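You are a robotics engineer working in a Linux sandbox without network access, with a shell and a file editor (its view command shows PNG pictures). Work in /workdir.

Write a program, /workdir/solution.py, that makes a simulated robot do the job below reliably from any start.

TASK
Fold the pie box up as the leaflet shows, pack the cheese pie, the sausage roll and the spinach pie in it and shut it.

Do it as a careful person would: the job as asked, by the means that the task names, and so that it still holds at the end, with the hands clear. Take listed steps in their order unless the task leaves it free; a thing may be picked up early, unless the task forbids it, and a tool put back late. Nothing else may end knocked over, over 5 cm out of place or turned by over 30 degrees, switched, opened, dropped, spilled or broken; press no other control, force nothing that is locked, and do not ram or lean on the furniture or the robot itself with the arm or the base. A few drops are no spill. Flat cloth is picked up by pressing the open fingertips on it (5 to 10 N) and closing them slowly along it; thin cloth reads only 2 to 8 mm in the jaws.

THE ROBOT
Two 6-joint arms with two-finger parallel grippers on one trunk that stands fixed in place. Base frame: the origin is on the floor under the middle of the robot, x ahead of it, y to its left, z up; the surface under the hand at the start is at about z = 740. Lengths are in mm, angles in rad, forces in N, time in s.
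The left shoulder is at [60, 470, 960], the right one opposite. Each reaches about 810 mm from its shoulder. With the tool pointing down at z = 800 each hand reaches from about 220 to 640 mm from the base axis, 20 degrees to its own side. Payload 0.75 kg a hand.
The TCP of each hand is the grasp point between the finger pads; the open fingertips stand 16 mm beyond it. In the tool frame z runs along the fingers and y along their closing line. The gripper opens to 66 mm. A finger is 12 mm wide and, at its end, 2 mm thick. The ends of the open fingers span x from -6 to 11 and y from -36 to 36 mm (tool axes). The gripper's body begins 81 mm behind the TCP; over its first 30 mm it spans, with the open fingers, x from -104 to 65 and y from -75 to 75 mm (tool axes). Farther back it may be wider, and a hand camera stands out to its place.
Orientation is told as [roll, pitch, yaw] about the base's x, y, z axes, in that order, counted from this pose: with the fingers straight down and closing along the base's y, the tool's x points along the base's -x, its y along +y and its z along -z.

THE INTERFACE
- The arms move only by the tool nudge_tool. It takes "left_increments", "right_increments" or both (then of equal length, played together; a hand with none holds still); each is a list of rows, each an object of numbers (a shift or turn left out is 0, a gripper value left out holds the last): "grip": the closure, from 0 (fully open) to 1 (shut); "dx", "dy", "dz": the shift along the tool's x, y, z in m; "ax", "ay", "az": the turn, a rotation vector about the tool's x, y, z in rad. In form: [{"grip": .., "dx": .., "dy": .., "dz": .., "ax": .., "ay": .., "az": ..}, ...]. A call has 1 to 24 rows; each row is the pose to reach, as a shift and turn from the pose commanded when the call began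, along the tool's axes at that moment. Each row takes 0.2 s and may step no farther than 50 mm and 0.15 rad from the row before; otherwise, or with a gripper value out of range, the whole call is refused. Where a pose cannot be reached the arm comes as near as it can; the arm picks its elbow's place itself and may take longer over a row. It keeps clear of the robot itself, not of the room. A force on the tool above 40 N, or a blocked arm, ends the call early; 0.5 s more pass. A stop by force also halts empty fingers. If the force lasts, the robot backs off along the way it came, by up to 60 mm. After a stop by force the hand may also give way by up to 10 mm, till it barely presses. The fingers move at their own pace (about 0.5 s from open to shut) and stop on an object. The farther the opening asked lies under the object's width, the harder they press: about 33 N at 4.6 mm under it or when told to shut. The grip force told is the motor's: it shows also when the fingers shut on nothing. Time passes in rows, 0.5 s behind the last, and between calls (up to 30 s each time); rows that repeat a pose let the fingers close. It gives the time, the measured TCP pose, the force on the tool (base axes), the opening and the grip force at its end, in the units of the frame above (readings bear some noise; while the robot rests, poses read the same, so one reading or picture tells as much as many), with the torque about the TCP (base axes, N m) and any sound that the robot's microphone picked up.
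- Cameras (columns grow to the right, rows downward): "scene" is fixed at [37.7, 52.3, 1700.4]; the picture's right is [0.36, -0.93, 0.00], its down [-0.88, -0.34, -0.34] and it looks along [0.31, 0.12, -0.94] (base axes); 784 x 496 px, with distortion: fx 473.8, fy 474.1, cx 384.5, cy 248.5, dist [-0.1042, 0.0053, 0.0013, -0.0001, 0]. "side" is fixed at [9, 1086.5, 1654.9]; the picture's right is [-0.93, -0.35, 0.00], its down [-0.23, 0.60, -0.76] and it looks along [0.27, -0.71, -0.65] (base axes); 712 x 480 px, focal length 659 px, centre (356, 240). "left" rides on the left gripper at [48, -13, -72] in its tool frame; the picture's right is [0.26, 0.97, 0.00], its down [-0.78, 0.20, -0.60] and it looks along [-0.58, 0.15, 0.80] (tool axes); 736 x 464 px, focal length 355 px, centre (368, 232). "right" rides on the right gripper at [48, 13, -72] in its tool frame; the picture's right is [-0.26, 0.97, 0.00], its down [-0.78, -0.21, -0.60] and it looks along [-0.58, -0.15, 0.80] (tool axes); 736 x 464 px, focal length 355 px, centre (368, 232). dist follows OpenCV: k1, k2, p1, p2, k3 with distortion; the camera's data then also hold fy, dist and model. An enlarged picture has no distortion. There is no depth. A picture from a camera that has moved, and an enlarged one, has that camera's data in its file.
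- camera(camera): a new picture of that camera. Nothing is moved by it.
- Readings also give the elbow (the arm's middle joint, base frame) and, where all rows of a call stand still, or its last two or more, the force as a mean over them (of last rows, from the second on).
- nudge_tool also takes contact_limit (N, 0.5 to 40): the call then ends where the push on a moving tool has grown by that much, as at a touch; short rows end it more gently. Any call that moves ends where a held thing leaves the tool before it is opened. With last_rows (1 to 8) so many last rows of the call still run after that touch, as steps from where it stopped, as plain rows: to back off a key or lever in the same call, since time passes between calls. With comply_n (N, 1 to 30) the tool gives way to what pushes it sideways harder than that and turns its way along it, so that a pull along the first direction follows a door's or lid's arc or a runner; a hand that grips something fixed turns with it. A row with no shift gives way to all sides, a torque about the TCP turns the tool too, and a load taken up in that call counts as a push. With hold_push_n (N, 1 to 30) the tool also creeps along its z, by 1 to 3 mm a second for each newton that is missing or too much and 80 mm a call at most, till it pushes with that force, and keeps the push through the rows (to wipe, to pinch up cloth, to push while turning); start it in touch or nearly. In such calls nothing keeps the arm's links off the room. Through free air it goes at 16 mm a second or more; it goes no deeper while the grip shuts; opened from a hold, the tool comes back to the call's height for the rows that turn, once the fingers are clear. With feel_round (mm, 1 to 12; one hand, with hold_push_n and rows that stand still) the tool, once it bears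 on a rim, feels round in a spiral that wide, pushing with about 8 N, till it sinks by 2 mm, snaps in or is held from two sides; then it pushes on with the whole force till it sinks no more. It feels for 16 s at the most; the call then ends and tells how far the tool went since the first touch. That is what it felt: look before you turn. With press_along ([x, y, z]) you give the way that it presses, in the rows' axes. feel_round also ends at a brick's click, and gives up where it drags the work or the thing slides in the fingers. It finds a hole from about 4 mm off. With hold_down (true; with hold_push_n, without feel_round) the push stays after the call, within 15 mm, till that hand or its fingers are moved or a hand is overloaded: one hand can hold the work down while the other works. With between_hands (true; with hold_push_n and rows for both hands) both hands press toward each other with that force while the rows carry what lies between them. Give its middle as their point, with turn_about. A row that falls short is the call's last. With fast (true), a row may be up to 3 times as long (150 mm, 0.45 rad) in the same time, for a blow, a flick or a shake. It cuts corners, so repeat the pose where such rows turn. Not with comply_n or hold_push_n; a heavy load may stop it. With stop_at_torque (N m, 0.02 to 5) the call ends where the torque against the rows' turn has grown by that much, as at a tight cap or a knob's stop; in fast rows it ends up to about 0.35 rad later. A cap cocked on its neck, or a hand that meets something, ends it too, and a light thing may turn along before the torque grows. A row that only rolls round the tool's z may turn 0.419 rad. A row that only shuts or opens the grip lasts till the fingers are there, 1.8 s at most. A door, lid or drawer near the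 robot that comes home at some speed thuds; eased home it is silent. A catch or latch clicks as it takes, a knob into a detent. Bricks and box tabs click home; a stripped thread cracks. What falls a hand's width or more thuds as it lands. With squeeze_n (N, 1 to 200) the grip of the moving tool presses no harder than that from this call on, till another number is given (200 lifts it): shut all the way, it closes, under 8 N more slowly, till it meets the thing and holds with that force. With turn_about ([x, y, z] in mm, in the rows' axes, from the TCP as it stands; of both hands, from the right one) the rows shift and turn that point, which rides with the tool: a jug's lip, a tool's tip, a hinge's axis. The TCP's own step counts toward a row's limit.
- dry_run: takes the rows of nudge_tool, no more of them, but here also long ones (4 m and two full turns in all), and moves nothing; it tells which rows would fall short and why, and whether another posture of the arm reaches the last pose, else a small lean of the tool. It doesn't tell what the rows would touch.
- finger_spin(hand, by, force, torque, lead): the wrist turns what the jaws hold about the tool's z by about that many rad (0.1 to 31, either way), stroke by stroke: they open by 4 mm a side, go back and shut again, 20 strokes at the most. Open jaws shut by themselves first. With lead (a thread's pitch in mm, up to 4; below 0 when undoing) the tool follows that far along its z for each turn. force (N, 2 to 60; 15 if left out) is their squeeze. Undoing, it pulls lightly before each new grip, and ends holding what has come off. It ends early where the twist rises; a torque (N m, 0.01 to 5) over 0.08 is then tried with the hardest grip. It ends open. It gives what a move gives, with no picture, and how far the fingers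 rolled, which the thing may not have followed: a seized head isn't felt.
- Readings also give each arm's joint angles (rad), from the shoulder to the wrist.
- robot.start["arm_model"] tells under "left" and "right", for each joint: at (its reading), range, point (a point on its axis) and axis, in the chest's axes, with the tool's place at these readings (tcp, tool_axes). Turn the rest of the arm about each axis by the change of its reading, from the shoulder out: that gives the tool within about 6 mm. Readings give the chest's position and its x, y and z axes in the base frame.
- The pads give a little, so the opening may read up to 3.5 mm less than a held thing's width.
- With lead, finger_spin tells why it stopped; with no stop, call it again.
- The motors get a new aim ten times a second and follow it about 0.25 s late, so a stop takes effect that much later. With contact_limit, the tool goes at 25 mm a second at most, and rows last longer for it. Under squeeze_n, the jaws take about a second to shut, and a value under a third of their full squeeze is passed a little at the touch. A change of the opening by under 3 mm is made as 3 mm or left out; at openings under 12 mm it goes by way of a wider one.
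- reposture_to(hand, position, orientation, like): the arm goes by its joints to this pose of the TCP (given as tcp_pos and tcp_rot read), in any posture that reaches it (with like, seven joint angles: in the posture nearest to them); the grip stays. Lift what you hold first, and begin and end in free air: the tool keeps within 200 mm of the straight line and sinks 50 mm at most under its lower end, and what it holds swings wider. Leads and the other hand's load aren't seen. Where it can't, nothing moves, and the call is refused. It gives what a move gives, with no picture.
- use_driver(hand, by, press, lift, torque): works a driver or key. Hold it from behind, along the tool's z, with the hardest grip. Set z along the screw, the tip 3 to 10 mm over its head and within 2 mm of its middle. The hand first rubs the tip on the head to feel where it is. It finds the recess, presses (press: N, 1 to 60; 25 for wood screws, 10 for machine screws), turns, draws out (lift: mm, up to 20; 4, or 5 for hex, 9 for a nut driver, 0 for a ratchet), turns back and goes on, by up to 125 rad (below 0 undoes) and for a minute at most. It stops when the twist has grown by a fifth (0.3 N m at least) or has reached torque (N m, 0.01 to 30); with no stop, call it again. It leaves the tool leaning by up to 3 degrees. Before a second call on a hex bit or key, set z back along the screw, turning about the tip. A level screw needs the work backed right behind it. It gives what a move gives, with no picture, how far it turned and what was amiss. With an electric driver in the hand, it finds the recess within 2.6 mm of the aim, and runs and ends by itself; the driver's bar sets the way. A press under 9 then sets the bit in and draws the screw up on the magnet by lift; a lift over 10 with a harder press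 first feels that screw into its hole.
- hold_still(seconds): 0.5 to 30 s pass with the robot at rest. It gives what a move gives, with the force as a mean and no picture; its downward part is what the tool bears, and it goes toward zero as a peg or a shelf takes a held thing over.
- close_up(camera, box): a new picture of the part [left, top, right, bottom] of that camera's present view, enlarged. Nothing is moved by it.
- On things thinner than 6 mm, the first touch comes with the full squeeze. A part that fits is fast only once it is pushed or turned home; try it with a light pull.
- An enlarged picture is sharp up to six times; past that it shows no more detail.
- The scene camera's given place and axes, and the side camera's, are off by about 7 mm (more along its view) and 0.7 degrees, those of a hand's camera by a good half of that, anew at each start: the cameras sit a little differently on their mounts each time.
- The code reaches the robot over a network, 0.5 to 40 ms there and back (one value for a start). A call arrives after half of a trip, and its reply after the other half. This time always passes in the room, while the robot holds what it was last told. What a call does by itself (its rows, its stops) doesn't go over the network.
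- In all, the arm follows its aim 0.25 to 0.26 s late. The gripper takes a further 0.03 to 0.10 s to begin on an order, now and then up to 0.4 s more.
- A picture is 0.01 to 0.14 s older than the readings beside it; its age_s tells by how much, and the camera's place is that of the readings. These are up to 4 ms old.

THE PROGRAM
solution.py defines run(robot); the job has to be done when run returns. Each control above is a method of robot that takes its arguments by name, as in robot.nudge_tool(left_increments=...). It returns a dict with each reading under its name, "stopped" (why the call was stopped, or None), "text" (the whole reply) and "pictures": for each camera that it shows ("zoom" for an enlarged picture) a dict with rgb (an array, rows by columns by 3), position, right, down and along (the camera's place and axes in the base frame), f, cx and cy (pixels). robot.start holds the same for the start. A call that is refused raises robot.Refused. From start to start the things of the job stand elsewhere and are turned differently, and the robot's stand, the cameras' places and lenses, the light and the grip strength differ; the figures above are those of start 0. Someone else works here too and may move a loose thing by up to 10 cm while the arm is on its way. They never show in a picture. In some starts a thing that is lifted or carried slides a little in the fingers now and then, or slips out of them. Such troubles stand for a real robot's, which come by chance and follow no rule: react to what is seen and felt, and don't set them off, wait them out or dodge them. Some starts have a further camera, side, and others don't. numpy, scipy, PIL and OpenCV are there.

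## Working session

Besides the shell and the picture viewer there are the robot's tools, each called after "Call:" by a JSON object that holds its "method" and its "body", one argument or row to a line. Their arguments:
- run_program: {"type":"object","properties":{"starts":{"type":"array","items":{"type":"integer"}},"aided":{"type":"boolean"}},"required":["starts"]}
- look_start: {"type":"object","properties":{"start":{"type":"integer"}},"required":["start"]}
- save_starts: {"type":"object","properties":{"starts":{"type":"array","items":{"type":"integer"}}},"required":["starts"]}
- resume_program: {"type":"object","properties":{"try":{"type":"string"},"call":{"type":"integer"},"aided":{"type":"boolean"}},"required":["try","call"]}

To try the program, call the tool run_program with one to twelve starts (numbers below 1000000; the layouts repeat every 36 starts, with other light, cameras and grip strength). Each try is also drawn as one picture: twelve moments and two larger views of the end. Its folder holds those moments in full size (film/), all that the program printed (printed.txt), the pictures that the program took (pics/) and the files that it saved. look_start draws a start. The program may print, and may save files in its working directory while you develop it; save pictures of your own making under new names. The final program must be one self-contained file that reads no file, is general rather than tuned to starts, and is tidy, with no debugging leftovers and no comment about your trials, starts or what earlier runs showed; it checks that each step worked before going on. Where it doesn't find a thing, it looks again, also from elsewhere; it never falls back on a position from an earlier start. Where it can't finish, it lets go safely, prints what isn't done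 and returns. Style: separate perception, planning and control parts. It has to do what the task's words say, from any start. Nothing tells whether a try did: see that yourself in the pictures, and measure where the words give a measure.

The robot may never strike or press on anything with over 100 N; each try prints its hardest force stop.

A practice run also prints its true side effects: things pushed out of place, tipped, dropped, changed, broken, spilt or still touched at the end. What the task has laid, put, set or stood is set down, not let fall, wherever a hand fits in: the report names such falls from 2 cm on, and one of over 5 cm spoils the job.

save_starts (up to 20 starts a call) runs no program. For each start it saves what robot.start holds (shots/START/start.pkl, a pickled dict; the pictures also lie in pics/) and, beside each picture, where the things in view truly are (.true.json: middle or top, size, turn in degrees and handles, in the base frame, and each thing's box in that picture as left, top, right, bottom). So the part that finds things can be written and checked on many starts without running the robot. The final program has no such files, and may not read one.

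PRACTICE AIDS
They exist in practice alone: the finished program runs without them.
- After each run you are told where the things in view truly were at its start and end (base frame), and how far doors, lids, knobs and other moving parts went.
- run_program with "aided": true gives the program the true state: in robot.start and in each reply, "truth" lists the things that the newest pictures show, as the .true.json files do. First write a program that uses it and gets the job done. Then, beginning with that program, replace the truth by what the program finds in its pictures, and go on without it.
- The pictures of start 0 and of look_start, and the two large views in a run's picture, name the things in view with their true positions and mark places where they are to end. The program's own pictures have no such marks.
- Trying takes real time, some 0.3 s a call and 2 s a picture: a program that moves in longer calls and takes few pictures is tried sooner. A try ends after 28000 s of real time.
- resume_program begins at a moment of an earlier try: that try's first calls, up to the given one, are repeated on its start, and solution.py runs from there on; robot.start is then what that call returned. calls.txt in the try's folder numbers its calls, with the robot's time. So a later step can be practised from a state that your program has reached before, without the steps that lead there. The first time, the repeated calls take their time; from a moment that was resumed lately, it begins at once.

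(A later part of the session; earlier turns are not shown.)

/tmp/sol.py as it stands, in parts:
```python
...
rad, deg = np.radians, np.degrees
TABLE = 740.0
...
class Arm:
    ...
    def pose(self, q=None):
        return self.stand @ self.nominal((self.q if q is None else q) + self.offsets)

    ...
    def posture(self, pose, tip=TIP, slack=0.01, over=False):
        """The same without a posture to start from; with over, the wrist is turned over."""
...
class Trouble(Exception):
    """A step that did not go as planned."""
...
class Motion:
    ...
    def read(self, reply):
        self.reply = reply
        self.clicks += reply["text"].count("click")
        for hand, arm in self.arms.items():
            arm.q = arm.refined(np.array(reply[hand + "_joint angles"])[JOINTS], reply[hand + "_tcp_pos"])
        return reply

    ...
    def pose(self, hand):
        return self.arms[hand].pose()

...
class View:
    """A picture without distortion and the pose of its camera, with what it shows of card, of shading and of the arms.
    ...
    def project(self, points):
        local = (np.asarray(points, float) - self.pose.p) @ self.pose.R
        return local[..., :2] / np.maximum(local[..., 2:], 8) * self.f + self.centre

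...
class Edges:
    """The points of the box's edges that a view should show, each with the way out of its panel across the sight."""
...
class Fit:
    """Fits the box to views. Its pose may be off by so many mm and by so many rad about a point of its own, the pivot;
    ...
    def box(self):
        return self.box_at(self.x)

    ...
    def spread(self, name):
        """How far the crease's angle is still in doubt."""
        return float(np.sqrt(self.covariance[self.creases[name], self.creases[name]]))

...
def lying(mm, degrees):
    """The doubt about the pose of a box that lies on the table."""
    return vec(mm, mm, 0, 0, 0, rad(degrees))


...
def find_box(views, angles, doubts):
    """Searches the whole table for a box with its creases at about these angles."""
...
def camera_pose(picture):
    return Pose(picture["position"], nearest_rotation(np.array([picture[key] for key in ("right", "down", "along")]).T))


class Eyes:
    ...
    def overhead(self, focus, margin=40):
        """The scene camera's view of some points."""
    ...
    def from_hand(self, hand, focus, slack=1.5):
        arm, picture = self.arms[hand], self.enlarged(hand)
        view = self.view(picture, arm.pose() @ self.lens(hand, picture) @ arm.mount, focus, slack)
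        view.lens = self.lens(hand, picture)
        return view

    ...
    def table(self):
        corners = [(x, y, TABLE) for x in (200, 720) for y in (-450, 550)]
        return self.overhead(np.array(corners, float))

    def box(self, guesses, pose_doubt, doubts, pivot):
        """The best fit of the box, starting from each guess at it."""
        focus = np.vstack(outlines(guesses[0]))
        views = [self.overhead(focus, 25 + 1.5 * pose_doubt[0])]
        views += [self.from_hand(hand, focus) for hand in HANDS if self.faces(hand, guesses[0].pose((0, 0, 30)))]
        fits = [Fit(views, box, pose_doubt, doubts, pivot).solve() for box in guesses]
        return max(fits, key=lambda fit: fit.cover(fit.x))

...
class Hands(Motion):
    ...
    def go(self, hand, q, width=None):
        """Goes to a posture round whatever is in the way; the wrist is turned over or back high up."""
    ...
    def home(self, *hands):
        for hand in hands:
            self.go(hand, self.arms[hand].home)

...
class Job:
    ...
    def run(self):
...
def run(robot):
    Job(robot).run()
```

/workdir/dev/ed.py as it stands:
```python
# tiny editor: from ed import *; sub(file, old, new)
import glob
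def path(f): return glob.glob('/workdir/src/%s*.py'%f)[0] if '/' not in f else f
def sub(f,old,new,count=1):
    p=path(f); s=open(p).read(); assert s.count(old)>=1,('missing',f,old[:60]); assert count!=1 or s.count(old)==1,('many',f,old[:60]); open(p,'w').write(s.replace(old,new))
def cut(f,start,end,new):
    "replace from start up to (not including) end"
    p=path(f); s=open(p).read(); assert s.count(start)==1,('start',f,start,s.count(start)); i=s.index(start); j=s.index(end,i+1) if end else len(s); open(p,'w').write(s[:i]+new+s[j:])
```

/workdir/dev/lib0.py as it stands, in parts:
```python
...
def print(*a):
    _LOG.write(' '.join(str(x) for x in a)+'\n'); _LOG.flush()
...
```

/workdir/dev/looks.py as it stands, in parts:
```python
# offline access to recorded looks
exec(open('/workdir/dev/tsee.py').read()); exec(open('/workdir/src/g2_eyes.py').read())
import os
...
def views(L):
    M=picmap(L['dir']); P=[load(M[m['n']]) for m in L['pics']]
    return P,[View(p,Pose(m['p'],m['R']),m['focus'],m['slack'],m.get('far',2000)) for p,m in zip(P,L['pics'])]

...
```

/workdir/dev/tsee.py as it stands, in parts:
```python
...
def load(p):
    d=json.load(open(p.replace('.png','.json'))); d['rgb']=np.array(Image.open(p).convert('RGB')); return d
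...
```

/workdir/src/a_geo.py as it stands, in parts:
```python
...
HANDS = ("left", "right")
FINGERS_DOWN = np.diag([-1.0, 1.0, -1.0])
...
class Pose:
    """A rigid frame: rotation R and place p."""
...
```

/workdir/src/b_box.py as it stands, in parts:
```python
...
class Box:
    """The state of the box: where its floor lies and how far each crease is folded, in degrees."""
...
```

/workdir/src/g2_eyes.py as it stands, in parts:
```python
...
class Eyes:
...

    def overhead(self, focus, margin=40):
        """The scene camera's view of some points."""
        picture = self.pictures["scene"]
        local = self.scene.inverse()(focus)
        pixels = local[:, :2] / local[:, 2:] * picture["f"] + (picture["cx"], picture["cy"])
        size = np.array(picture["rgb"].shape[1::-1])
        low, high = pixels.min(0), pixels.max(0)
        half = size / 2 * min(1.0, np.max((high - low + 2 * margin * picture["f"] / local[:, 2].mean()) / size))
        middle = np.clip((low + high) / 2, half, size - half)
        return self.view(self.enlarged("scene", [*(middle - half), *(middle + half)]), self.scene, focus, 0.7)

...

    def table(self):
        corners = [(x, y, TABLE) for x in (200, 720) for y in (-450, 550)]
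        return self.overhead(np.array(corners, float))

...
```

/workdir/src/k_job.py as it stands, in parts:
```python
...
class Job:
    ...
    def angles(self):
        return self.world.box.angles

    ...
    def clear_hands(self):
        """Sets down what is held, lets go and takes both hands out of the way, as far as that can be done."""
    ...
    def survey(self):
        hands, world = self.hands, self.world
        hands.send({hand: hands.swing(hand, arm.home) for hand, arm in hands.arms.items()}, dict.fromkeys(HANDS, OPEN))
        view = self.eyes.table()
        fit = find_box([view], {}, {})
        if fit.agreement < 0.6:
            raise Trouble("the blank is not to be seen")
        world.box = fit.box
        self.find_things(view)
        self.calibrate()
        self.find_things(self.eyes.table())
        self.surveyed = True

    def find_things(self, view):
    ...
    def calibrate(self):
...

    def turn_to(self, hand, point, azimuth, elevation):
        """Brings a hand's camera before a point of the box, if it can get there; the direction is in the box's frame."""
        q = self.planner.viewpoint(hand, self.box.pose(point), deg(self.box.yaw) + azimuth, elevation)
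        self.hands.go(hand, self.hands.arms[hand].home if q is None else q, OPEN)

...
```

```bash
cd /workdir; ls runs/078_start42/pics; cat src/f_see.py; for s in 43 48 53 37 40 41 46 47 49 50 51; do grep -H "!!" runs/078_start$s/log.txt; done
```

```text
000_left.json
000_left.png
000_right.json
000_right.png
000_scene.json
000_scene.png
000_side.json
000_side.png
002_zoom.json
002_zoom.png
004_zoom.json
004_zoom.png


CARD_WARMTH = 0.35


class View:
    """A picture without distortion and the pose of its camera, with what it shows of card, of shading and of the arms.

    Card is told from the grey table and the black arms by its warm colour. The colour cast and the brightness are
    taken from the part of the picture around the focus points. Beyond the bare table, which ends at x = far, other
    things may have that colour too.
    """

    def __init__(self, picture, pose, focus, slack, far):
        self.pose, self.slack, self.f = pose, slack, picture["f"]
        self.centre = vec(picture["cx"], picture["cy"]) - 0.5
        rgb = cv2.GaussianBlur(picture["rgb"].astype(np.float32), (0, 0), 0.8) + 6
        self.size = np.array(rgb.shape[1::-1])
        self.light = np.log(rgb.mean(2))
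        self.scale = norm(np.mean(focus, 0) - pose.p) / self.f
        warmth = np.log(rgb[..., 0] / rgb[..., 2])
        pixels = self.project(focus)
        x0, y0 = np.clip(pixels.min(0) - 25, 0, self.size - 120).astype(int)
        x1, y1 = np.clip(pixels.max(0) + 25, (x0 + 120, y0 + 120), self.size).astype(int)
        near, light = warmth[y0:y1:3, x0:x1:3], self.light[y0:y1:3, x0:x1:3]
        grey = near < np.percentile(near, 10) + 0.14
        self.card = (warmth - np.median(near[grey])) / CARD_WARMTH
        gold = 2 * np.log(rgb[..., 1] / rgb[..., 2])
        self.baked = (gold - np.median(gold[y0:y1:3, x0:x1:3][grey])) / CARD_WARMTH
        dark = (self.light < np.percentile(light, 80) - 0.8) & (self.card < 0.55)
        hidden = cv2.morphologyEx(dark.astype(np.uint8), cv2.MORPH_OPEN, self.disc(3))
        self.hidden = cv2.dilate(cv2.morphologyEx(hidden, cv2.MORPH_CLOSE, self.disc(8)), self.disc(3))
        self.shrink = max(1, round(1.6 / self.scale))
        columns, rows = np.meshgrid(*map(np.arange, self.size))
        rays = np.dstack([columns - self.centre[0], rows - self.centre[1], np.full(rows.shape, self.f)]) @ pose.R.T
        self.cluttered = np.uint8(rays @ (pose.p[2] - TABLE, 0, far - pose.p[0]) > 0)
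        self.vote = np.clip((self.card - 0.5) / 0.3, -1, 1 - 0.8 * self.cluttered) * (1 - self.hidden) * (self.card < 1.7)
        self.coarse_vote = self.shrunk(self.vote)

    def shrunk(self, layer):
        columns, rows = self.size // self.shrink
        part = layer[:rows * self.shrink, :columns * self.shrink].astype(np.float32)
        return cv2.resize(part, (columns, rows), interpolation=cv2.INTER_AREA)

    def disc(self, mm):
        side = 2 * max(1, round(mm / self.scale / 2)) + 1
        return cv2.getStructuringElement(cv2.MORPH_ELLIPSE, (side, side))

    def project(self, points):
        local = (np.asarray(points, float) - self.pose.p) @ self.pose.R
        return local[..., :2] / np.maximum(local[..., 2:], 8) * self.f + self.centre

    @staticmethod
    def sample(layer, pixels, outside=0):
        return cv2.remap(layer, pixels.astype(np.float32), None, cv2.INTER_LINEAR, borderValue=outside)

    def mask(self, shapes, shrink=1):
        """Where the convex hulls of these sets of points lie in the picture."""
        mask = np.zeros(self.size[::-1] // shrink, np.uint8)
        for shape in shapes:
            pixels = np.clip((self.project(shape) + 0.5) / shrink - 0.5, -2000, 2000)
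            cv2.fillConvexPoly(mask, cv2.convexHull(np.int32(pixels * 16)), 1, shift=4)
        return mask

    def cover(self, shapes, votes):
        """The sum of a shrunk layer over these shapes, in square mm."""
        mask = self.mask(shapes, self.shrink)
        return cv2.mean(votes, mask)[0] * cv2.countNonZero(mask) * (self.scale * self.shrink) ** 2

    def from_above(self, layer, low, high, z, grid):
        """A layer as it lies on the level z between two corners; rows run along x and columns along y."""
        x, y = np.meshgrid(*(np.arange(a, b, grid) for a, b in zip(low, high)), indexing="ij")
        smooth = cv2.GaussianBlur(layer.astype(np.float32), (0, 0), max(0.3, 0.4 * grid / self.scale))
        return cv2.remap(smooth, self.project(np.dstack([x, y, np.full(x.shape, z)])).astype(np.float32), None,
                         cv2.INTER_LINEAR, borderMode=cv2.BORDER_REPLICATE)


def blank_map():
    """For each square millimetre of the flat blank, the number of the panel that covers it."""
    chart = np.full((600, 600), -1, np.int16)
    for number, panel in enumerate(PANELS.values()):
        cv2.fillPoly(chart, [np.int32((panel.corners[:, 1::-1] + 299.5) * 16)], number, shift=4)
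    return chart


BLANK_MAP = blank_map()
RIM = np.vstack([panel.rim for panel in PANELS.values()])
RIM_NORMALS = np.vstack([panel.normals for panel in PANELS.values()])
RIM_OWNERS = np.concatenate([[number] * len(panel.rim) for number, panel in enumerate(PANELS.values())])


class Edges:
    """The points of the box's edges that a view should show, each with the way out of its panel across the sight."""

    def __init__(self, box, view, every=1):
        frames = list(box.frames().values())
        self.R, self.p = np.array([f.R for f in frames]), np.array([f.p for f in frames])
        self.eye, owners = view.pose.p, RIM_OWNERS[::every]
        R = self.R[owners]
        points = np.einsum("nij,nj->ni", R, RIM[::every]) + self.p[owners]
        outward, up = np.einsum("nij,nj->ni", R, RIM_NORMALS[::every]), R[:, :, 2]
        rays = points - self.eye
        ranges = np.linalg.norm(rays, axis=1)
        across = np.cross(np.cross(up, outward), rays / ranges[:, None])
        length = np.linalg.norm(across, axis=1)
        across *= (np.sign((across * outward).sum(1)) / np.maximum(length, 1e-6))[:, None]
        points += up * np.sign((across * up).sum(1))[:, None]
        pixels = view.project(points)
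        keep = (length > 0.3) & (rays @ view.pose.R[:, 2] > 30) & ((pixels > 4) & (pixels < view.size - 5)).all(1)
        points, across, owners, up, ranges = (a[keep] for a in (points, across, owners, up, ranges))
        beyond = (self.hits(points + 2.5 * across) - 1) * ranges
        before = (self.hits(points - 0.7 * across) - 1) * ranges
        beyond[owners, np.arange(len(owners))] = before[owners, np.arange(len(owners))] = np.inf
        flush = (np.abs(beyond) < 8) & (np.abs(self.R[:, :, 2] @ up.T) > 0.93)
        keep = (before.min(0) > -3) & (beyond.min(0) > -6) & ~flush.any(0)
        self.outer = np.isinf(beyond.min(0))[keep]
        self.points, self.across, self.owners = points[keep], across[keep], owners[keep]

    def hits(self, targets):
        """For each panel and target, the share of the way from the eye to the target at which the panel is met."""
        eye = np.einsum("kji,kj->ki", self.R, self.eye - self.p)[:, None]
        rays = (targets - self.eye) @ self.R
        shares = (1 - eye[..., 2]) / np.where(rays[..., 2] == 0, 1e-9, rays[..., 2])
        cells = np.clip(eye[..., :2] + shares[..., None] * rays[..., :2] + 300, 0, 599).astype(int)
        met = BLANK_MAP[cells[..., 0], cells[..., 1]] == np.arange(len(PANELS))[:, None]
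        return np.where(met & (shares > 0), shares, np.inf)

    def responses(self, view, reach):
        """Offsets across the edges, how much each looks like the edge (0 to 1), and which points are not hidden."""
        step = max(0.4, 0.65 * view.scale)
        count = int(np.ceil(reach / step)) + 6
        offsets = np.arange(-count, count + 1) * step
        if not len(self.points):
            return offsets[6:-6], np.zeros((0, len(offsets) - 12)), np.zeros(0, bool)
        start = view.project(self.points)
        pixels = start[:, None] + (view.project(self.points + self.across) - start)[:, None] * offsets[:, None]
        card, light = np.clip(view.sample(view.card, pixels), 0, 1.15), view.sample(view.light, pixels)
        hidden = view.sample(view.hidden, pixels, 1)[:, 6:-6] > 0
        outline = card[:, 4:-8] - card[:, 8:-4]
        shading = np.abs(light[:, 5:-7] - light[:, 7:-5] - (light[:, :-12] - light[:, 12:]) / 6)
        shading /= shading + 0.08
        cluttered = view.sample(view.cluttered, start[:, None])
        strength = np.where(self.outer[:, None], np.maximum(outline, 0.8 * shading * cluttered), shading)
        return offsets[6:-6], strength * ~hidden, ~hidden[:, hidden.shape[1] // 2]


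def outlines(box):
    return [frame(PANELS[name].corners) for name, frame in box.frames().items()]


def hanging_on(name):
    """The numbers of a panel and of all that hang on it."""
    names = {name}
    for other, panel in PANELS.items():
        if panel.parent in names:
            names.add(other)
    return [number for number, other in enumerate(PANELS) if other in names]


def climb(score, x, strides):
    """Changes one unknown at a time by its stride, for as long as the score grows."""
    best = score(x)
    for _ in range(8):
        before = best
        for i, stride in strides.items():
            for change in (stride, -stride):
                trial = x + change * np.eye(len(x))[i]
                value = score(trial)
                if value > best:
                    best, x = value, trial
                    break
        if best == before:
            break
    return x


class Fit:
    """Fits the box to views. Its pose may be off by so many mm and by so many rad about a point of its own, the pivot;
    each crease may be off by so many degrees."""

    def __init__(self, views, box, pose_doubt, doubts, pivot=(0, 0, 0)):
        self.views, self.prior, self.pivot = views, box, box.pose(pivot)
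        self.names = [name for name in PANELS if doubts.get(name)]
        shifts = [view.slack for view in views for _ in range(3)]
        self.doubt = np.maximum(np.r_[pose_doubt, [doubts[name] for name in self.names], shifts], 1e-6)
        self.x = np.zeros(len(self.doubt))
        self.creases = {name: 6 + i for i, name in enumerate(self.names)}
        self.covariance, self.matched, self.missed = np.diag(self.doubt ** 2), 0, 0

    def box_at(self, x, view=None):
        """The box for these unknowns; for a view, moved by as much as that view's camera is off."""
        pose = Pose(self.pivot + x[:3], turn(x[3:6])) @ (self.prior.pose + -self.pivot)
        if view is not None:
            pose += x[self.shift_of(view)]
        return Box(pose, {**self.prior.angles, **{n: self.prior.angles[n] + x[i] for n, i in self.creases.items()}})

    def shift_of(self, view):
        first = 6 + len(self.names) + 3 * self.views.index(view)
        return slice(first, first + 3)

    @property
    def box(self):
        return self.box_at(self.x)

    @property
    def agreement(self):
        """The share of the outline in view that is found where it should be."""
        return self.matched / (self.matched + self.missed + 3)

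    def spread(self, name):
        """How far the crease's angle is still in doubt."""
        return float(np.sqrt(self.covariance[self.creases[name], self.creases[name]]))

    def cover(self, x):
        shapes = outlines(self.box_at(x))
        return sum(view.cover(shapes, view.coarse_vote) for view in self.views) - 25 * np.sum((x / self.doubt) ** 2)

    def shading(self, x):
        score = 0.0
        for view in self.views:
            edges = Edges(self.box_at(x, view), view, 2)
            _, strength, clear = edges.responses(view, 1.5)
            score += np.sum((strength.max(1, initial=0) - 0.35)[clear])
        return score

    def climb(self, indices, steps):
        lever = np.r_[1, 1, 1, 150, 150, 150, [rad(150) if name in ("back", "lid") else rad(70) for name in self.names]]
        for step in steps:
            self.x = climb(self.cover, self.x, {i: step / lever[i] for i in indices if step / lever[i] < 2 * self.doubt[i]})

    def scan(self, name, edges=True):
        """Tries a crease at all angles that it may have."""
        i, angle = self.creases[name], self.prior.angles[name]
        step = 1.5 if name in ("back", "lid", "front") and edges else 3.0
        best = -np.inf, self.x
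        for change in np.arange(max(-2.5 * self.doubt[i], -6 - angle), min(2.5 * self.doubt[i], 140 - angle), step):
            x = self.x.copy()
            x[i] = change
            best = max(best, (self.cover(x) / 40 + (self.shading(x) if edges else 0), x), key=lambda pair: pair[0])
        self.x = best[1]

    def slopes(self, edges, view):
        """How far each edge point moves across the sight with each unknown."""
        J = np.zeros((len(edges.points), len(self.x)))
        J[:, :3] = J[:, self.shift_of(view)] = edges.across
        J[:, 3:6] = np.cross(edges.points - self.pivot - self.x[:3], edges.across)
        for name, i in self.creases.items():
            number, panel = list(PANELS).index(name), PANELS[name]
            frame = Pose(edges.p[number], edges.R[number])
            moved = np.cross(frame.R @ panel.axis, edges.points - frame(panel.pivot))
            J[:, i] = (moved * edges.across).sum(1) * rad(1) * np.isin(edges.owners, hanging_on(name))
        return J

    def refine(self, reaches, without=()):
        """Draws the box's edges to the nearest edges in the views, searching ever less far."""
        skipped = [number for name in without for number in hanging_on(name)]
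        for reach in reaches:
            rows, self.matched, self.missed = [], 0, 0
            for view in self.views:
                edges = Edges(self.box_at(self.x, view), view)
                offsets, strength, clear = edges.responses(view, reach)
                clear &= ~np.isin(edges.owners, skipped)
                strength = strength * np.exp(-0.5 * (offsets / reach) ** 2)
                peak = strength.max(1, initial=0)
                hill = np.maximum(strength - 0.6 * peak[:, None], 0)
                hill *= np.abs(offsets - offsets[strength.argmax(1)][:, None]) < 3.5 * (offsets[1] - offsets[0])
                found = hill @ offsets / (hill.sum(1) + 1e-9)
                good = clear & (peak > 0.3)
                weight = np.where(edges.outer, 1.0, 0.25) / max(1.0, view.scale / 0.7) ** 2
                rows.append(np.c_[self.slopes(edges, view), found, weight][good])
                self.matched += int(np.sum(good & edges.outer))
                self.missed += int(np.sum(clear & ~good & edges.outer))
            rows = np.vstack(rows)
            J, found, step = rows[:, :-2] * self.doubt, rows[:, -2], np.zeros(len(self.x))
            for _ in range(4):
                weight = rows[:, -1] / (1 + ((found - J @ step) / (0.3 * reach)) ** 2)
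                scaled = np.linalg.inv((J.T * weight) @ J + np.eye(len(step)))
                step = scaled @ (J.T @ (weight * found) - self.x / self.doubt)
            self.x, self.covariance = self.x + step * self.doubt, scaled * np.outer(self.doubt, self.doubt)

    def solve(self):
        moving = [i for i in range(6 + len(self.names)) if self.doubt[i] > 1e-5]
        unsure = [name for name, i in self.creases.items() if self.doubt[i] >= 8]
        self.climb([i for i in moving if i < 6], (32, 16, 8))
        for name in unsure:
            self.scan(name, edges=False)
        self.climb(moving, (8, 4, 2))
        small = [name for name in unsure if name not in ("back", "front")]
        if small:
            self.refine((5, 3), without=small)
        for name in small:
            self.scan(name)
        self.refine((5, 4, 3, 2.5, 2, 2))
        return self


def lying(mm, degrees):
    """The doubt about the pose of a box that lies on the table."""
    return vec(mm, mm, 0, 0, 0, rad(degrees))


def floating(mm, degrees):
    return vec(mm, mm, mm, *[rad(degrees)] * 3)


def find_box(views, angles, doubts):
    """Searches the whole table for a box with its creases at about these angles."""
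    view, low, high = views[0], (200, -350), (620, 560)
    mass = cv2.GaussianBlur(np.maximum(view.from_above(view.vote, low, high, TABLE + 10, 10), 0), (0, 0), 7)
    middle = np.add(low, 10 * np.array(np.unravel_index(mass.argmax(), mass.shape)))
    own_middle = np.mean([shape.mean(0) for shape in outlines(Box(Pose(), angles))], 0)
    fits = []
    for yaw in rad(np.arange(0, 360, 20)):
        pose = on_table(*(middle - (turn((0, 0, yaw)) @ own_middle)[:2]), yaw)
        fits.append(Fit(views, Box(pose, angles), lying(100, 40), doubts))
        fits[-1].climb((0, 1), (30, 15))
    best = sorted(fits, key=lambda fit: -fit.cover(fit.x))[:4]
    return max((fit.solve() for fit in best), key=lambda fit: fit.matched - fit.missed)
runs/078_start53/log.txt:!! pack the sausage roll: it has been moved aim_anew<pick_up<pack
```

```bash
cd /workdir && cat > /tmp/t42.py <<'E'
import subprocess,json,sys
subprocess.run(['/workdir/mk','final','out=/tmp/sol.py']); exec(open('/tmp/sol.py').read())
d='/workdir/runs/078_start42/pics/002_zoom'
m=json.load(open(d+'.json')); m['rgb']=cv2.imread(d+'.png')[...,::-1]
corners = np.array([(x, y, TABLE) for x in (200, 720) for y in (-450, 550)],float)
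v=View(m,camera_pose(m),corners,0.7,2000)
f=find_box([v],{},{}); print(f.agreement,f.matched,f.missed,f.box.pose.p,deg(f.box.yaw))
im=m['rgb'][...,::-1].copy()
for px in v.project(Edges(f.box,v).points): cv2.circle(im,tuple(np.int32(px)),1,(0,0,255),-1)
c=cv2.applyColorMap(np.uint8(np.clip(v.card*100+50,0,255)),cv2.COLORMAP_JET)
cv2.imwrite('/tmp/v.png',np.hstack([im,c]))
E
python3 /tmp/t42.py; V=1 ./lg 78:53 | grep -A14 "== pack the sausage" | cut -c1-150 | head -24
```

```text
0.5714285714285714 256 189 [383.07135098 110.37633356 740.        ] -64.22941126779827
== pack the sausage roll  #392 t673 cpu41 box(340,82,2) FW=89 BW=89 ch[-37 -12 12]/89/0
    #393 pk w66 F[4 0 2] in tool [-32 186 278] z15 yaw-105 tilt0 [-30 -530 273] ch[-37 -12 12]/89/0
    #395 pk w66 F[0 1 1] in tool [8 4 70] z15 yaw-105 tilt0 [-1 -333 69] ch[-37 -12 12]/89/0
  spot #396 sa [5 4] -1
    #397 pk w66 F[4 1 -1] in tool [15 26 70] z15 yaw-105 tilt0 [-5 -336 69] ch[-37 -12 12]/89/0
    #398 pk w66 F[1 -0 2] in tool [15 25 32] z15 yaw-105 tilt0 [-6 -336 32] ch[-37 -12 12]/89/0
  spot #399 sa [-3 4] -1
!! pack the sausage roll: it has been moved aim_anew<pick_up<pack
    #400 pk w66 F[0 0 1] in tool [14 25 33] z15 yaw-105 tilt0 [-6 -336 32] ch[-37 -12 12]/89/0
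    #401 pk w66 F[1 0 -2] in tool [12 25 82] z15 yaw-105 tilt0 [-7 -337 81] ch[-37 -12 12]/89/0
    #402 pk w66 F[-1 -1 -3] in tool [-0 183 279] z15 yaw-105 tilt0 [-31 -530 273] ch[-37 -12 12]/89/0
  look #403 v1 ag0.98/329 0.2s d[0 5 0] r[-0 -0 -1] 
== pack the sausage roll  #403 t687 cpu43 box(340,82,2) FW=89 BW=89 ch[-37 -12 12]/89/0
    #405 pk w66 F[0 0 3] in tool [7 -0 73] z15 yaw-105 tilt0 [-33 -335 72] ch[-37 -12 12]/89/0
  spot #406 sa [-2 4] +1
    #407 pk w66 F[1 0 0] in tool [6 -1 71] z15 yaw-105 tilt0 [-34 -336 70] ch[-37 -12 12]/89/0
    #408 pk w66 F[1 1 2] in tool [6 -1 31] z15 yaw-105 tilt0 [-33 -336 30] ch[-37 -12 12]/89/0
  spot #409 sa [-3 5] +1
    #410 pk w66 F[0 -0 0] in tool [5 -2 29] z15 yaw-105 tilt0 [-34 -336 28] ch[-37 -12 12]/89/0
    #411 pk w66 F[0 0 1] in tool [7 -1 11] z15 yaw-105 tilt0 [-34 -335 10] ch[-37 -12 12]/89/0
    #412 pk w66 F[1 0 2] in tool [6 -2 10] z15 yaw-105 tilt0 [-35 -336 9] ch[-37 -12 12]/89/0
    #413 pk w27 F[-0 1 4] in tool [5 -2 9] z15 yaw-104 tilt0 [-36 -336 8] ch[-37 -12 12]/89/0
    #414 pk w27 F[-0 0 -3] in tool [4 -2 10] z105 yaw-104 tilt0 [-36 -335 99] ch[-37 -12 12]/89/0
    #415 pk w27 F[-5 -6 0] in tool [2 -1 9] z107 yaw-177 tilt30 [26 -4 102] ch[-37 -12 12]/89/0 sa[26 -9 107]/1/30
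```

View /tmp/v.png

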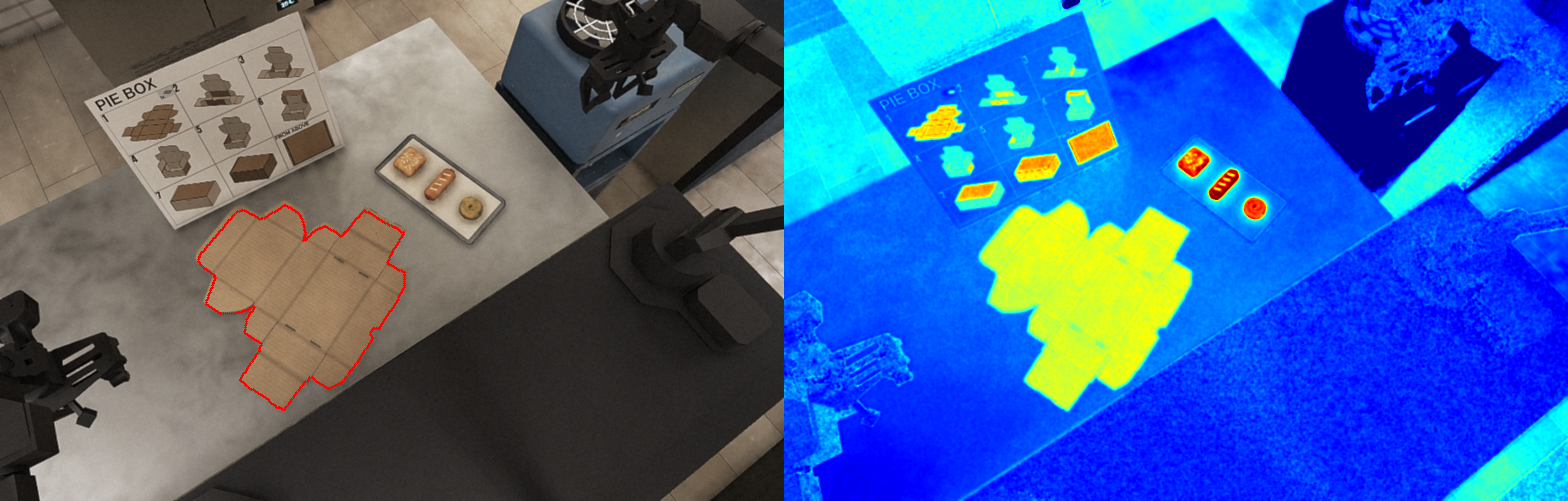

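```bash
cd /workdir && cat > /tmp/e.py <<'E'
import sys,re,glob; sys.path.insert(0,'/workdir/dev')
from ed import *
sub('g2','''    def overhead(self, focus, margin=40):''','''    def overhead(self, focus, margin=40, slack=0.7):''')
sub('g2','self.scene, focus, 0.7)','self.scene, focus, slack)')
cut('g2','    def table(self):','    def box(','''    def table(self, hand=None):
        """A view of the whole table, by the scene camera or a hand's, which need not be calibrated yet."""
        corners = np.array([(x, y, TABLE) for x in (200, 720) for y in (-450, 550)])
        return self.from_hand(hand, corners, 25) if hand else self.overhead(corners, slack=12)

''')
cut('f_','    def spread(self, name):','    def cover(self, x):','')
sub('f_','''def find_box(views, angles, doubts):
    """Searches the whole table for a box with its creases at about these angles."""
    view, low, high = views[0], (200, -350), (620, 560)
''','''def find_box(view, angles, doubts):
    """Searches the whole table for a box with its creases at about these angles."""
    low, high = (200, -350), (620, 560)
''')
sub('f_','Fit(views, Box(pose, angles), lying(100, 40), doubts)','Fit([view], Box(pose, angles), lying(100, 40), doubts)')
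sub('f_','''    def cover(self, x):
        shapes''','''    @property
    def holds(self):
        return self.agreement >= 0.6

    def cover(self, x):
        shapes''')
sub('f_','def holds(self)','def trusted(self)')
cut('k_','        view = self.eyes.table()\n        fit = find_box','        self.calibrate()','''        world.box = self.search({}, {})
        self.find_things(self.eyes.table())
''')
cut('k_','        if fit.agreement < 0.6:\n            fit = self.eyes.box(guesses, np.max','    def turn_to(','''        if not fit.trusted:
            fit = self.eyes.box(guesses, np.maximum(pose_doubt, lying(60, 20)), doubts, pivot)
        if fit.trusted:
            return fit.box
        if self.holds:
            raise Trouble("the box is not to be seen as it should be")
        return self.search(fit.prior.angles, doubts)

    def search(self, angles, doubts):
        """Looks for the box all over the table: from above, again with the arms out of the way, and from each hand."""
        for hand, lookout in ((None, None), *LOOKOUTS.items()):
            if hand:
                self.clear_hands()
                fit = find_box(self.eyes.table(), angles, doubts)
''')
E
python3 - <<'E'
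s=open('/tmp/e.py').read()
i=s.index("    def search(self, angles, doubts):")
s=s[:i]+'''    def search(self, angles, doubts):
        """Looks for the box all over the table."""
        for view in self.views_of_table():
            fit = find_box(view, angles, doubts)
            if fit.trusted:
                return fit.box
        raise Trouble("the box is not to be seen")

    def views_of_table(self):
        """From above, then again with the arms out of the way, then from each hand."""
        yield self.eyes.table()
        self.clear_hands()
        yield self.eyes.table()
        for hand in HANDS:
            self.hands.go(hand, self.hands.arms[hand].posture(LOOKOUTS[hand]))
            view = self.eyes.table(hand)
            self.hands.home(hand)
            yield view

\'\'\')
sub('k_','LID_STATES = [','LOOKOUTS = {"left": Pose((250, 260, 1050), FINGERS_DOWN), "right": Pose((250, -50, 1050), FINGERS_DOWN)}\\nLID_STATES = [')
'''
open('/tmp/e.py','w').write(s)
E
python3 /tmp/e.py; sed -i 's/v=View(m,camera_pose(m),corners,0.7,2000)/v=View(m,camera_pose(m),corners,12,2000)/; s/find_box(\[v\]/find_box(v/' /tmp/t42.py; python3 /tmp/t42.py; grep -n "find_box" dev/*.py | cut -c1-100; grep -n '%s\|% ' src/*.py | cut -c1-170; cat src/a_geo.py src/b_box.py | head -230
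```

```text
0.9754464285714286 437 8 [378.59396207 109.02180341 740.        ] -63.980255868125994
src/a_geo.py:52:    return (angle + np.pi) % (2 * np.pi) - np.pi
src/e_motion.py:54:                raise Trouble("the %s hand cannot reach %s" % (hand, np.round(pose.p)))
src/h_moves.py:80:    ear = "left %s ear" % wall
src/h_moves.py:91:    return EAR_LENGTH * np.sin(rad(angles["left %s ear" % wall])) + room_under(wall, angles) > 14
src/i_plan.py:231:            raise Trouble("the %s is out of reach" % name)
src/j_hands.py:26:                raise Trouble("the %s hand's %s would meet the %s" % (hand, part, thing))
src/j_hands.py:40:            raise Trouble("the %s hand finds no way round the %s" % (hand, space.nearest(q, widest)[2]))
src/j_hands.py:64:            raise Trouble("the %s hand cannot reach %s" % (stroke.hand, np.round(frame(pose.p))))
src/k_job.py:118:                print("While clearing the hands: %s" % trouble)
src/k_job.py:183:                raise Trouble("the %s hand's camera does not see the blank well" % hand)
src/k_job.py:364:        hands, ear = self.hands, "left %s ear" % wall
src/k_job.py:382:        hands, ear = self.hands, "left %s ear" % wall
from collections import Counter
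from copy import copy
from functools import lru_cache, partial
from itertools import product

import cv2
import numpy as np
from scipy.ndimage import map_coordinates
from scipy.optimize import least_squares
from scipy.sparse.csgraph import dijkstra
from scipy.spatial.transform import Rotation

rad, deg = np.radians, np.degrees

TABLE = 740.0
UP = np.array([0.0, 0.0, 1.0])
HANDS = ("left", "right")
FINGERS_DOWN = np.diag([-1.0, 1.0, -1.0])


def vec(*values):
    return np.array(values, float)


def norm(v):
    return float(np.linalg.norm(v))


def unit(v):
    return np.asarray(v, float) / norm(v)


def cross_matrix(v):
    return np.array([[0.0, -v[2], v[1]], [v[2], 0.0, -v[0]], [-v[1], v[0], 0.0]])


def turn(v):
    """The rotation matrix of a rotation vector."""
    return cv2.Rodrigues(np.asarray(v, float))[0]


def turn_vector(R):
    return Rotation.from_matrix(R).as_rotvec()


def nearest_rotation(M):
    U, _, V = np.linalg.svd(M)
    return U @ V


def wrap(angle):
    return (angle + np.pi) % (2 * np.pi) - np.pi


class Pose:
    """A rigid frame: rotation R and place p."""

    def __init__(self, p=(0, 0, 0), R=None):
        self.p = np.array(p, float)
        self.R = np.eye(3) if R is None else R

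    def __call__(self, points):
        return np.asarray(points, float) @ self.R.T + self.p

    def __matmul__(self, other):
        return Pose(self(other.p), self.R @ other.R)

    def __add__(self, shift):
        return Pose(self.p + shift, self.R)

    def inverse(self):
        return Pose(-self.R.T @ self.p, self.R.T)

    def toward(self, other, share):
        w = turn_vector(other.R @ self.R.T)
        return Pose(self.p + share * (other.p - self.p), turn(share * w) @ self.R)

    def gap(self, other):
        return norm(other.p - self.p), norm(turn_vector(other.R @ self.R.T))


def small_pose(x):
    return Pose(x[:3], turn(x[3:]))


def on_table(x, y, yaw):
    return Pose((x, y, TABLE), turn((0, 0, yaw)))



class Solid:
    """A convex solid: its bounding planes (outward normals and offsets) and points along its edges."""

    PLANES = 12

    def __init__(self, normals, offsets, points):
        index = np.minimum(np.arange(self.PLANES), len(offsets) - 1)
        lengths = np.linalg.norm(np.array(normals, float), axis=1)
        self.normals, self.offsets = (np.array(normals) / lengths[:, None])[index], (offsets / lengths)[index]
        self.points = np.array(points, float)

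    def placed(self, pose):
        solid = copy(self)
        solid.normals = self.normals @ pose.R.T
        solid.offsets, solid.points = self.offsets + solid.normals @ pose.p, pose(self.points)
        return solid


def frustum(lower, upper, spacing=20):
    """The solid between two level rectangles, each given as (x0, x1, y0, y1, z)."""
    slope = (np.array(upper[:4], float) - lower[:4]) / (upper[4] - lower[4])
    normals, offsets = [-UP, UP], [-lower[4], upper[4]]
    for i, (axis, sign) in enumerate(((0, -1), (0, 1), (1, -1), (1, 1))):
        normals.append(sign * (np.eye(3)[axis] - slope[i] * UP))
        offsets.append(sign * (lower[i] - slope[i] * lower[4]))
    ends = [np.array([(x0, y0, z), (x1, y0, z), (x1, y1, z), (x0, y1, z)], float) for x0, x1, y0, y1, z in (lower, upper)]
    edges = [(a, b) for end in ends for a, b in zip(end, np.roll(end, 1, 0))] + list(zip(*ends))
    points = [np.linspace(a, b, 2 + int(norm(b - a) / spacing)) for a, b in edges]
    return Solid(normals, offsets, np.unique(np.vstack(points), axis=0))


def block(x0, x1, y0, y1, z0, z1, spacing=20):
    return frustum((x0, x1, y0, y1, z0), (x0, x1, y0, y1, z1), spacing)


class Solids:
    """Named solids, stacked so that all their distances from others are found at once."""

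    def __init__(self, solids):
        self.names = list(solids)
        self.normals = np.vstack([s.normals for s in solids.values()]).astype(np.float32)
        self.offsets = np.concatenate([s.offsets for s in solids.values()]).astype(np.float32)
        self.points = np.vstack([s.points for s in solids.values()]).astype(np.float32)
        self.starts = np.cumsum([0] + [len(s.points) for s in solids.values()])[:-1]

    def reach(self, other):
        outside = (self.normals @ other.points.T - self.offsets[:, None]).reshape(len(self.names), Solid.PLANES, -1)
        return np.minimum.reduceat(outside.max(1), other.starts, axis=1)

    def gaps(self, other):
        """The distance of each solid here from each solid there, on the low side; below zero where they overlap."""
        return np.minimum(self.reach(other), other.reach(self).T)


class Panel:
    """One panel of the blank: its outline on the flat blank and the crease by which it hangs on its parent.

    On the blank, u runs along the box's long side to its right and v toward the lid.
    """

    def __init__(self, parent, outward, hinge, outline):
        self.parent, self.hinge = parent, hinge
        self.outward = vec(*outward, 0)
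        self.axis = np.cross(self.outward, UP)
        self.pivot = self.outward * hinge + UP
        corners = np.array(outline, float)
        if cv2.contourArea(corners.astype(np.float32), oriented=True) < 0:
            corners = corners[::-1]
        self.corners = np.c_[corners, np.ones(len(corners))]
        rim, normals = [], []
        for a, b in zip(self.corners, np.roll(self.corners, -1, 0)):
            count = max(1, round(norm(b - a) / 4))
            rim += [a + (b - a) * (i + 0.5) / count for i in range(count)]
            normals += [np.cross(unit(b - a), UP)] * count
        self.rim, self.normals = np.array(rim), np.array(normals)
        hull = cv2.approxPolyDP(cv2.convexHull(corners.astype(np.float32)), 2.0, True)[:, 0].astype(float)
        sides = [np.cross(unit(np.r_[b - a, 0]), UP) for a, b in zip(hull, np.roll(hull, -1, 0))]
        self.solid = Solid([UP, -UP] + sides, [2, 0] + [n[:2] @ a for n, a in zip(sides, hull)], self.rim[::2])

    def folded(self, angle):
        R = turn(self.axis * angle)
        return Pose(self.pivot - R @ self.pivot, R)


def mirrored(half):
    return half + [(-u, v) for u, v in half[::-1]]


def blank_panels():
    ear = [(88.5, 60.2), (139, 60.3), (143, 64.8), (143, 105), (118, 119), (88.5, 121)]
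    wing = [(83, 124.3), (91.7, 125.8), (101.3, 130), (111.7, 137.6), (120, 146.3), (128, 156.3), (138.1, 172),
            (138.1, 212.4), (83, 232)]
    notch = [(4, -112.3), (8.7, -116.2), (11, -122.7)]
    panels = {
        "floor": Panel(None, (0, 1), 0, mirrored([(90.7, -58.5), (90.7, 58.5)])),
        "front": Panel("floor", (0, -1), 58.5, mirrored(notch + [(88.5, -122.7), (88.5, -58.5)])),
        "back": Panel("floor", (0, 1), 58.5, mirrored([(88.5, 58.5), (88.5, 122.7)])),
        "lid": Panel("back", (0, 1), 122.7, mirrored([(83, 122.7), (83, 236.5)])),
        "tuck": Panel("lid", (0, 1), 236.5, mirrored([(78.6, 236.5), (78.6, 273), (76.4, 282.5), (71, 289.2),
                                                     (65, 293.3), (56.5, 294.8)])),
    }
    for name, s in SIDES.items():
        def add(part, parent, hinge, outline):
            panels[name + " " + part] = Panel(parent, (s, 0), hinge, [(s * u, v) for u, v in outline])

        add("front ear", "front", 88.5, [(u, -v) for u, v in ear])
        add("back ear", "back", 88.5, ear)
        add("outer", "floor", 90.7, [(90.7, -59.4), (154.8, -59.4), (154.8, 59.4), (90.7, 59.4)])
        add("top", name + " outer", 154.8, [(154.8, -56.3), (159.6, -56.3), (159.6, 56.3), (154.8, 56.3)])
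        tab = [(222.3, 53.3), (222.3, 43), (224, 41), (224, 21), (222.3, 19)]
        add("inner", name + " top", 159.6, [(159.6, 56.3)] + tab + [(u, -v) for u, v in tab[::-1]] + [(159.6, -56.3)])
        add("wing", "lid", 83, wing)
    return panels


SIDES = {"left": -1, "right": 1}
PANELS = blank_panels()


class Box:
    """The state of the box: where its floor lies and how far each crease is folded, in degrees."""

    def __init__(self, pose, angles=None):
        self.pose = pose
        self.angles = {**dict.fromkeys(PANELS, 0.0), **(angles or {})}

    @property
    def yaw(self):
        return np.arctan2(self.pose.R[1, 0], self.pose.R[0, 0])

    def but(self, angles):
        return Box(self.pose, {**self.angles, **angles})

    def frames(self):
        """For each panel, the pose that takes points of the flat blank to where they are now."""
        frames = {None: self.pose}
        for name, panel in PANELS.items():
            frames[name] = frames[panel.parent] @ panel.folded(rad(self.angles[name]))
        del frames[None]
        return frames
```

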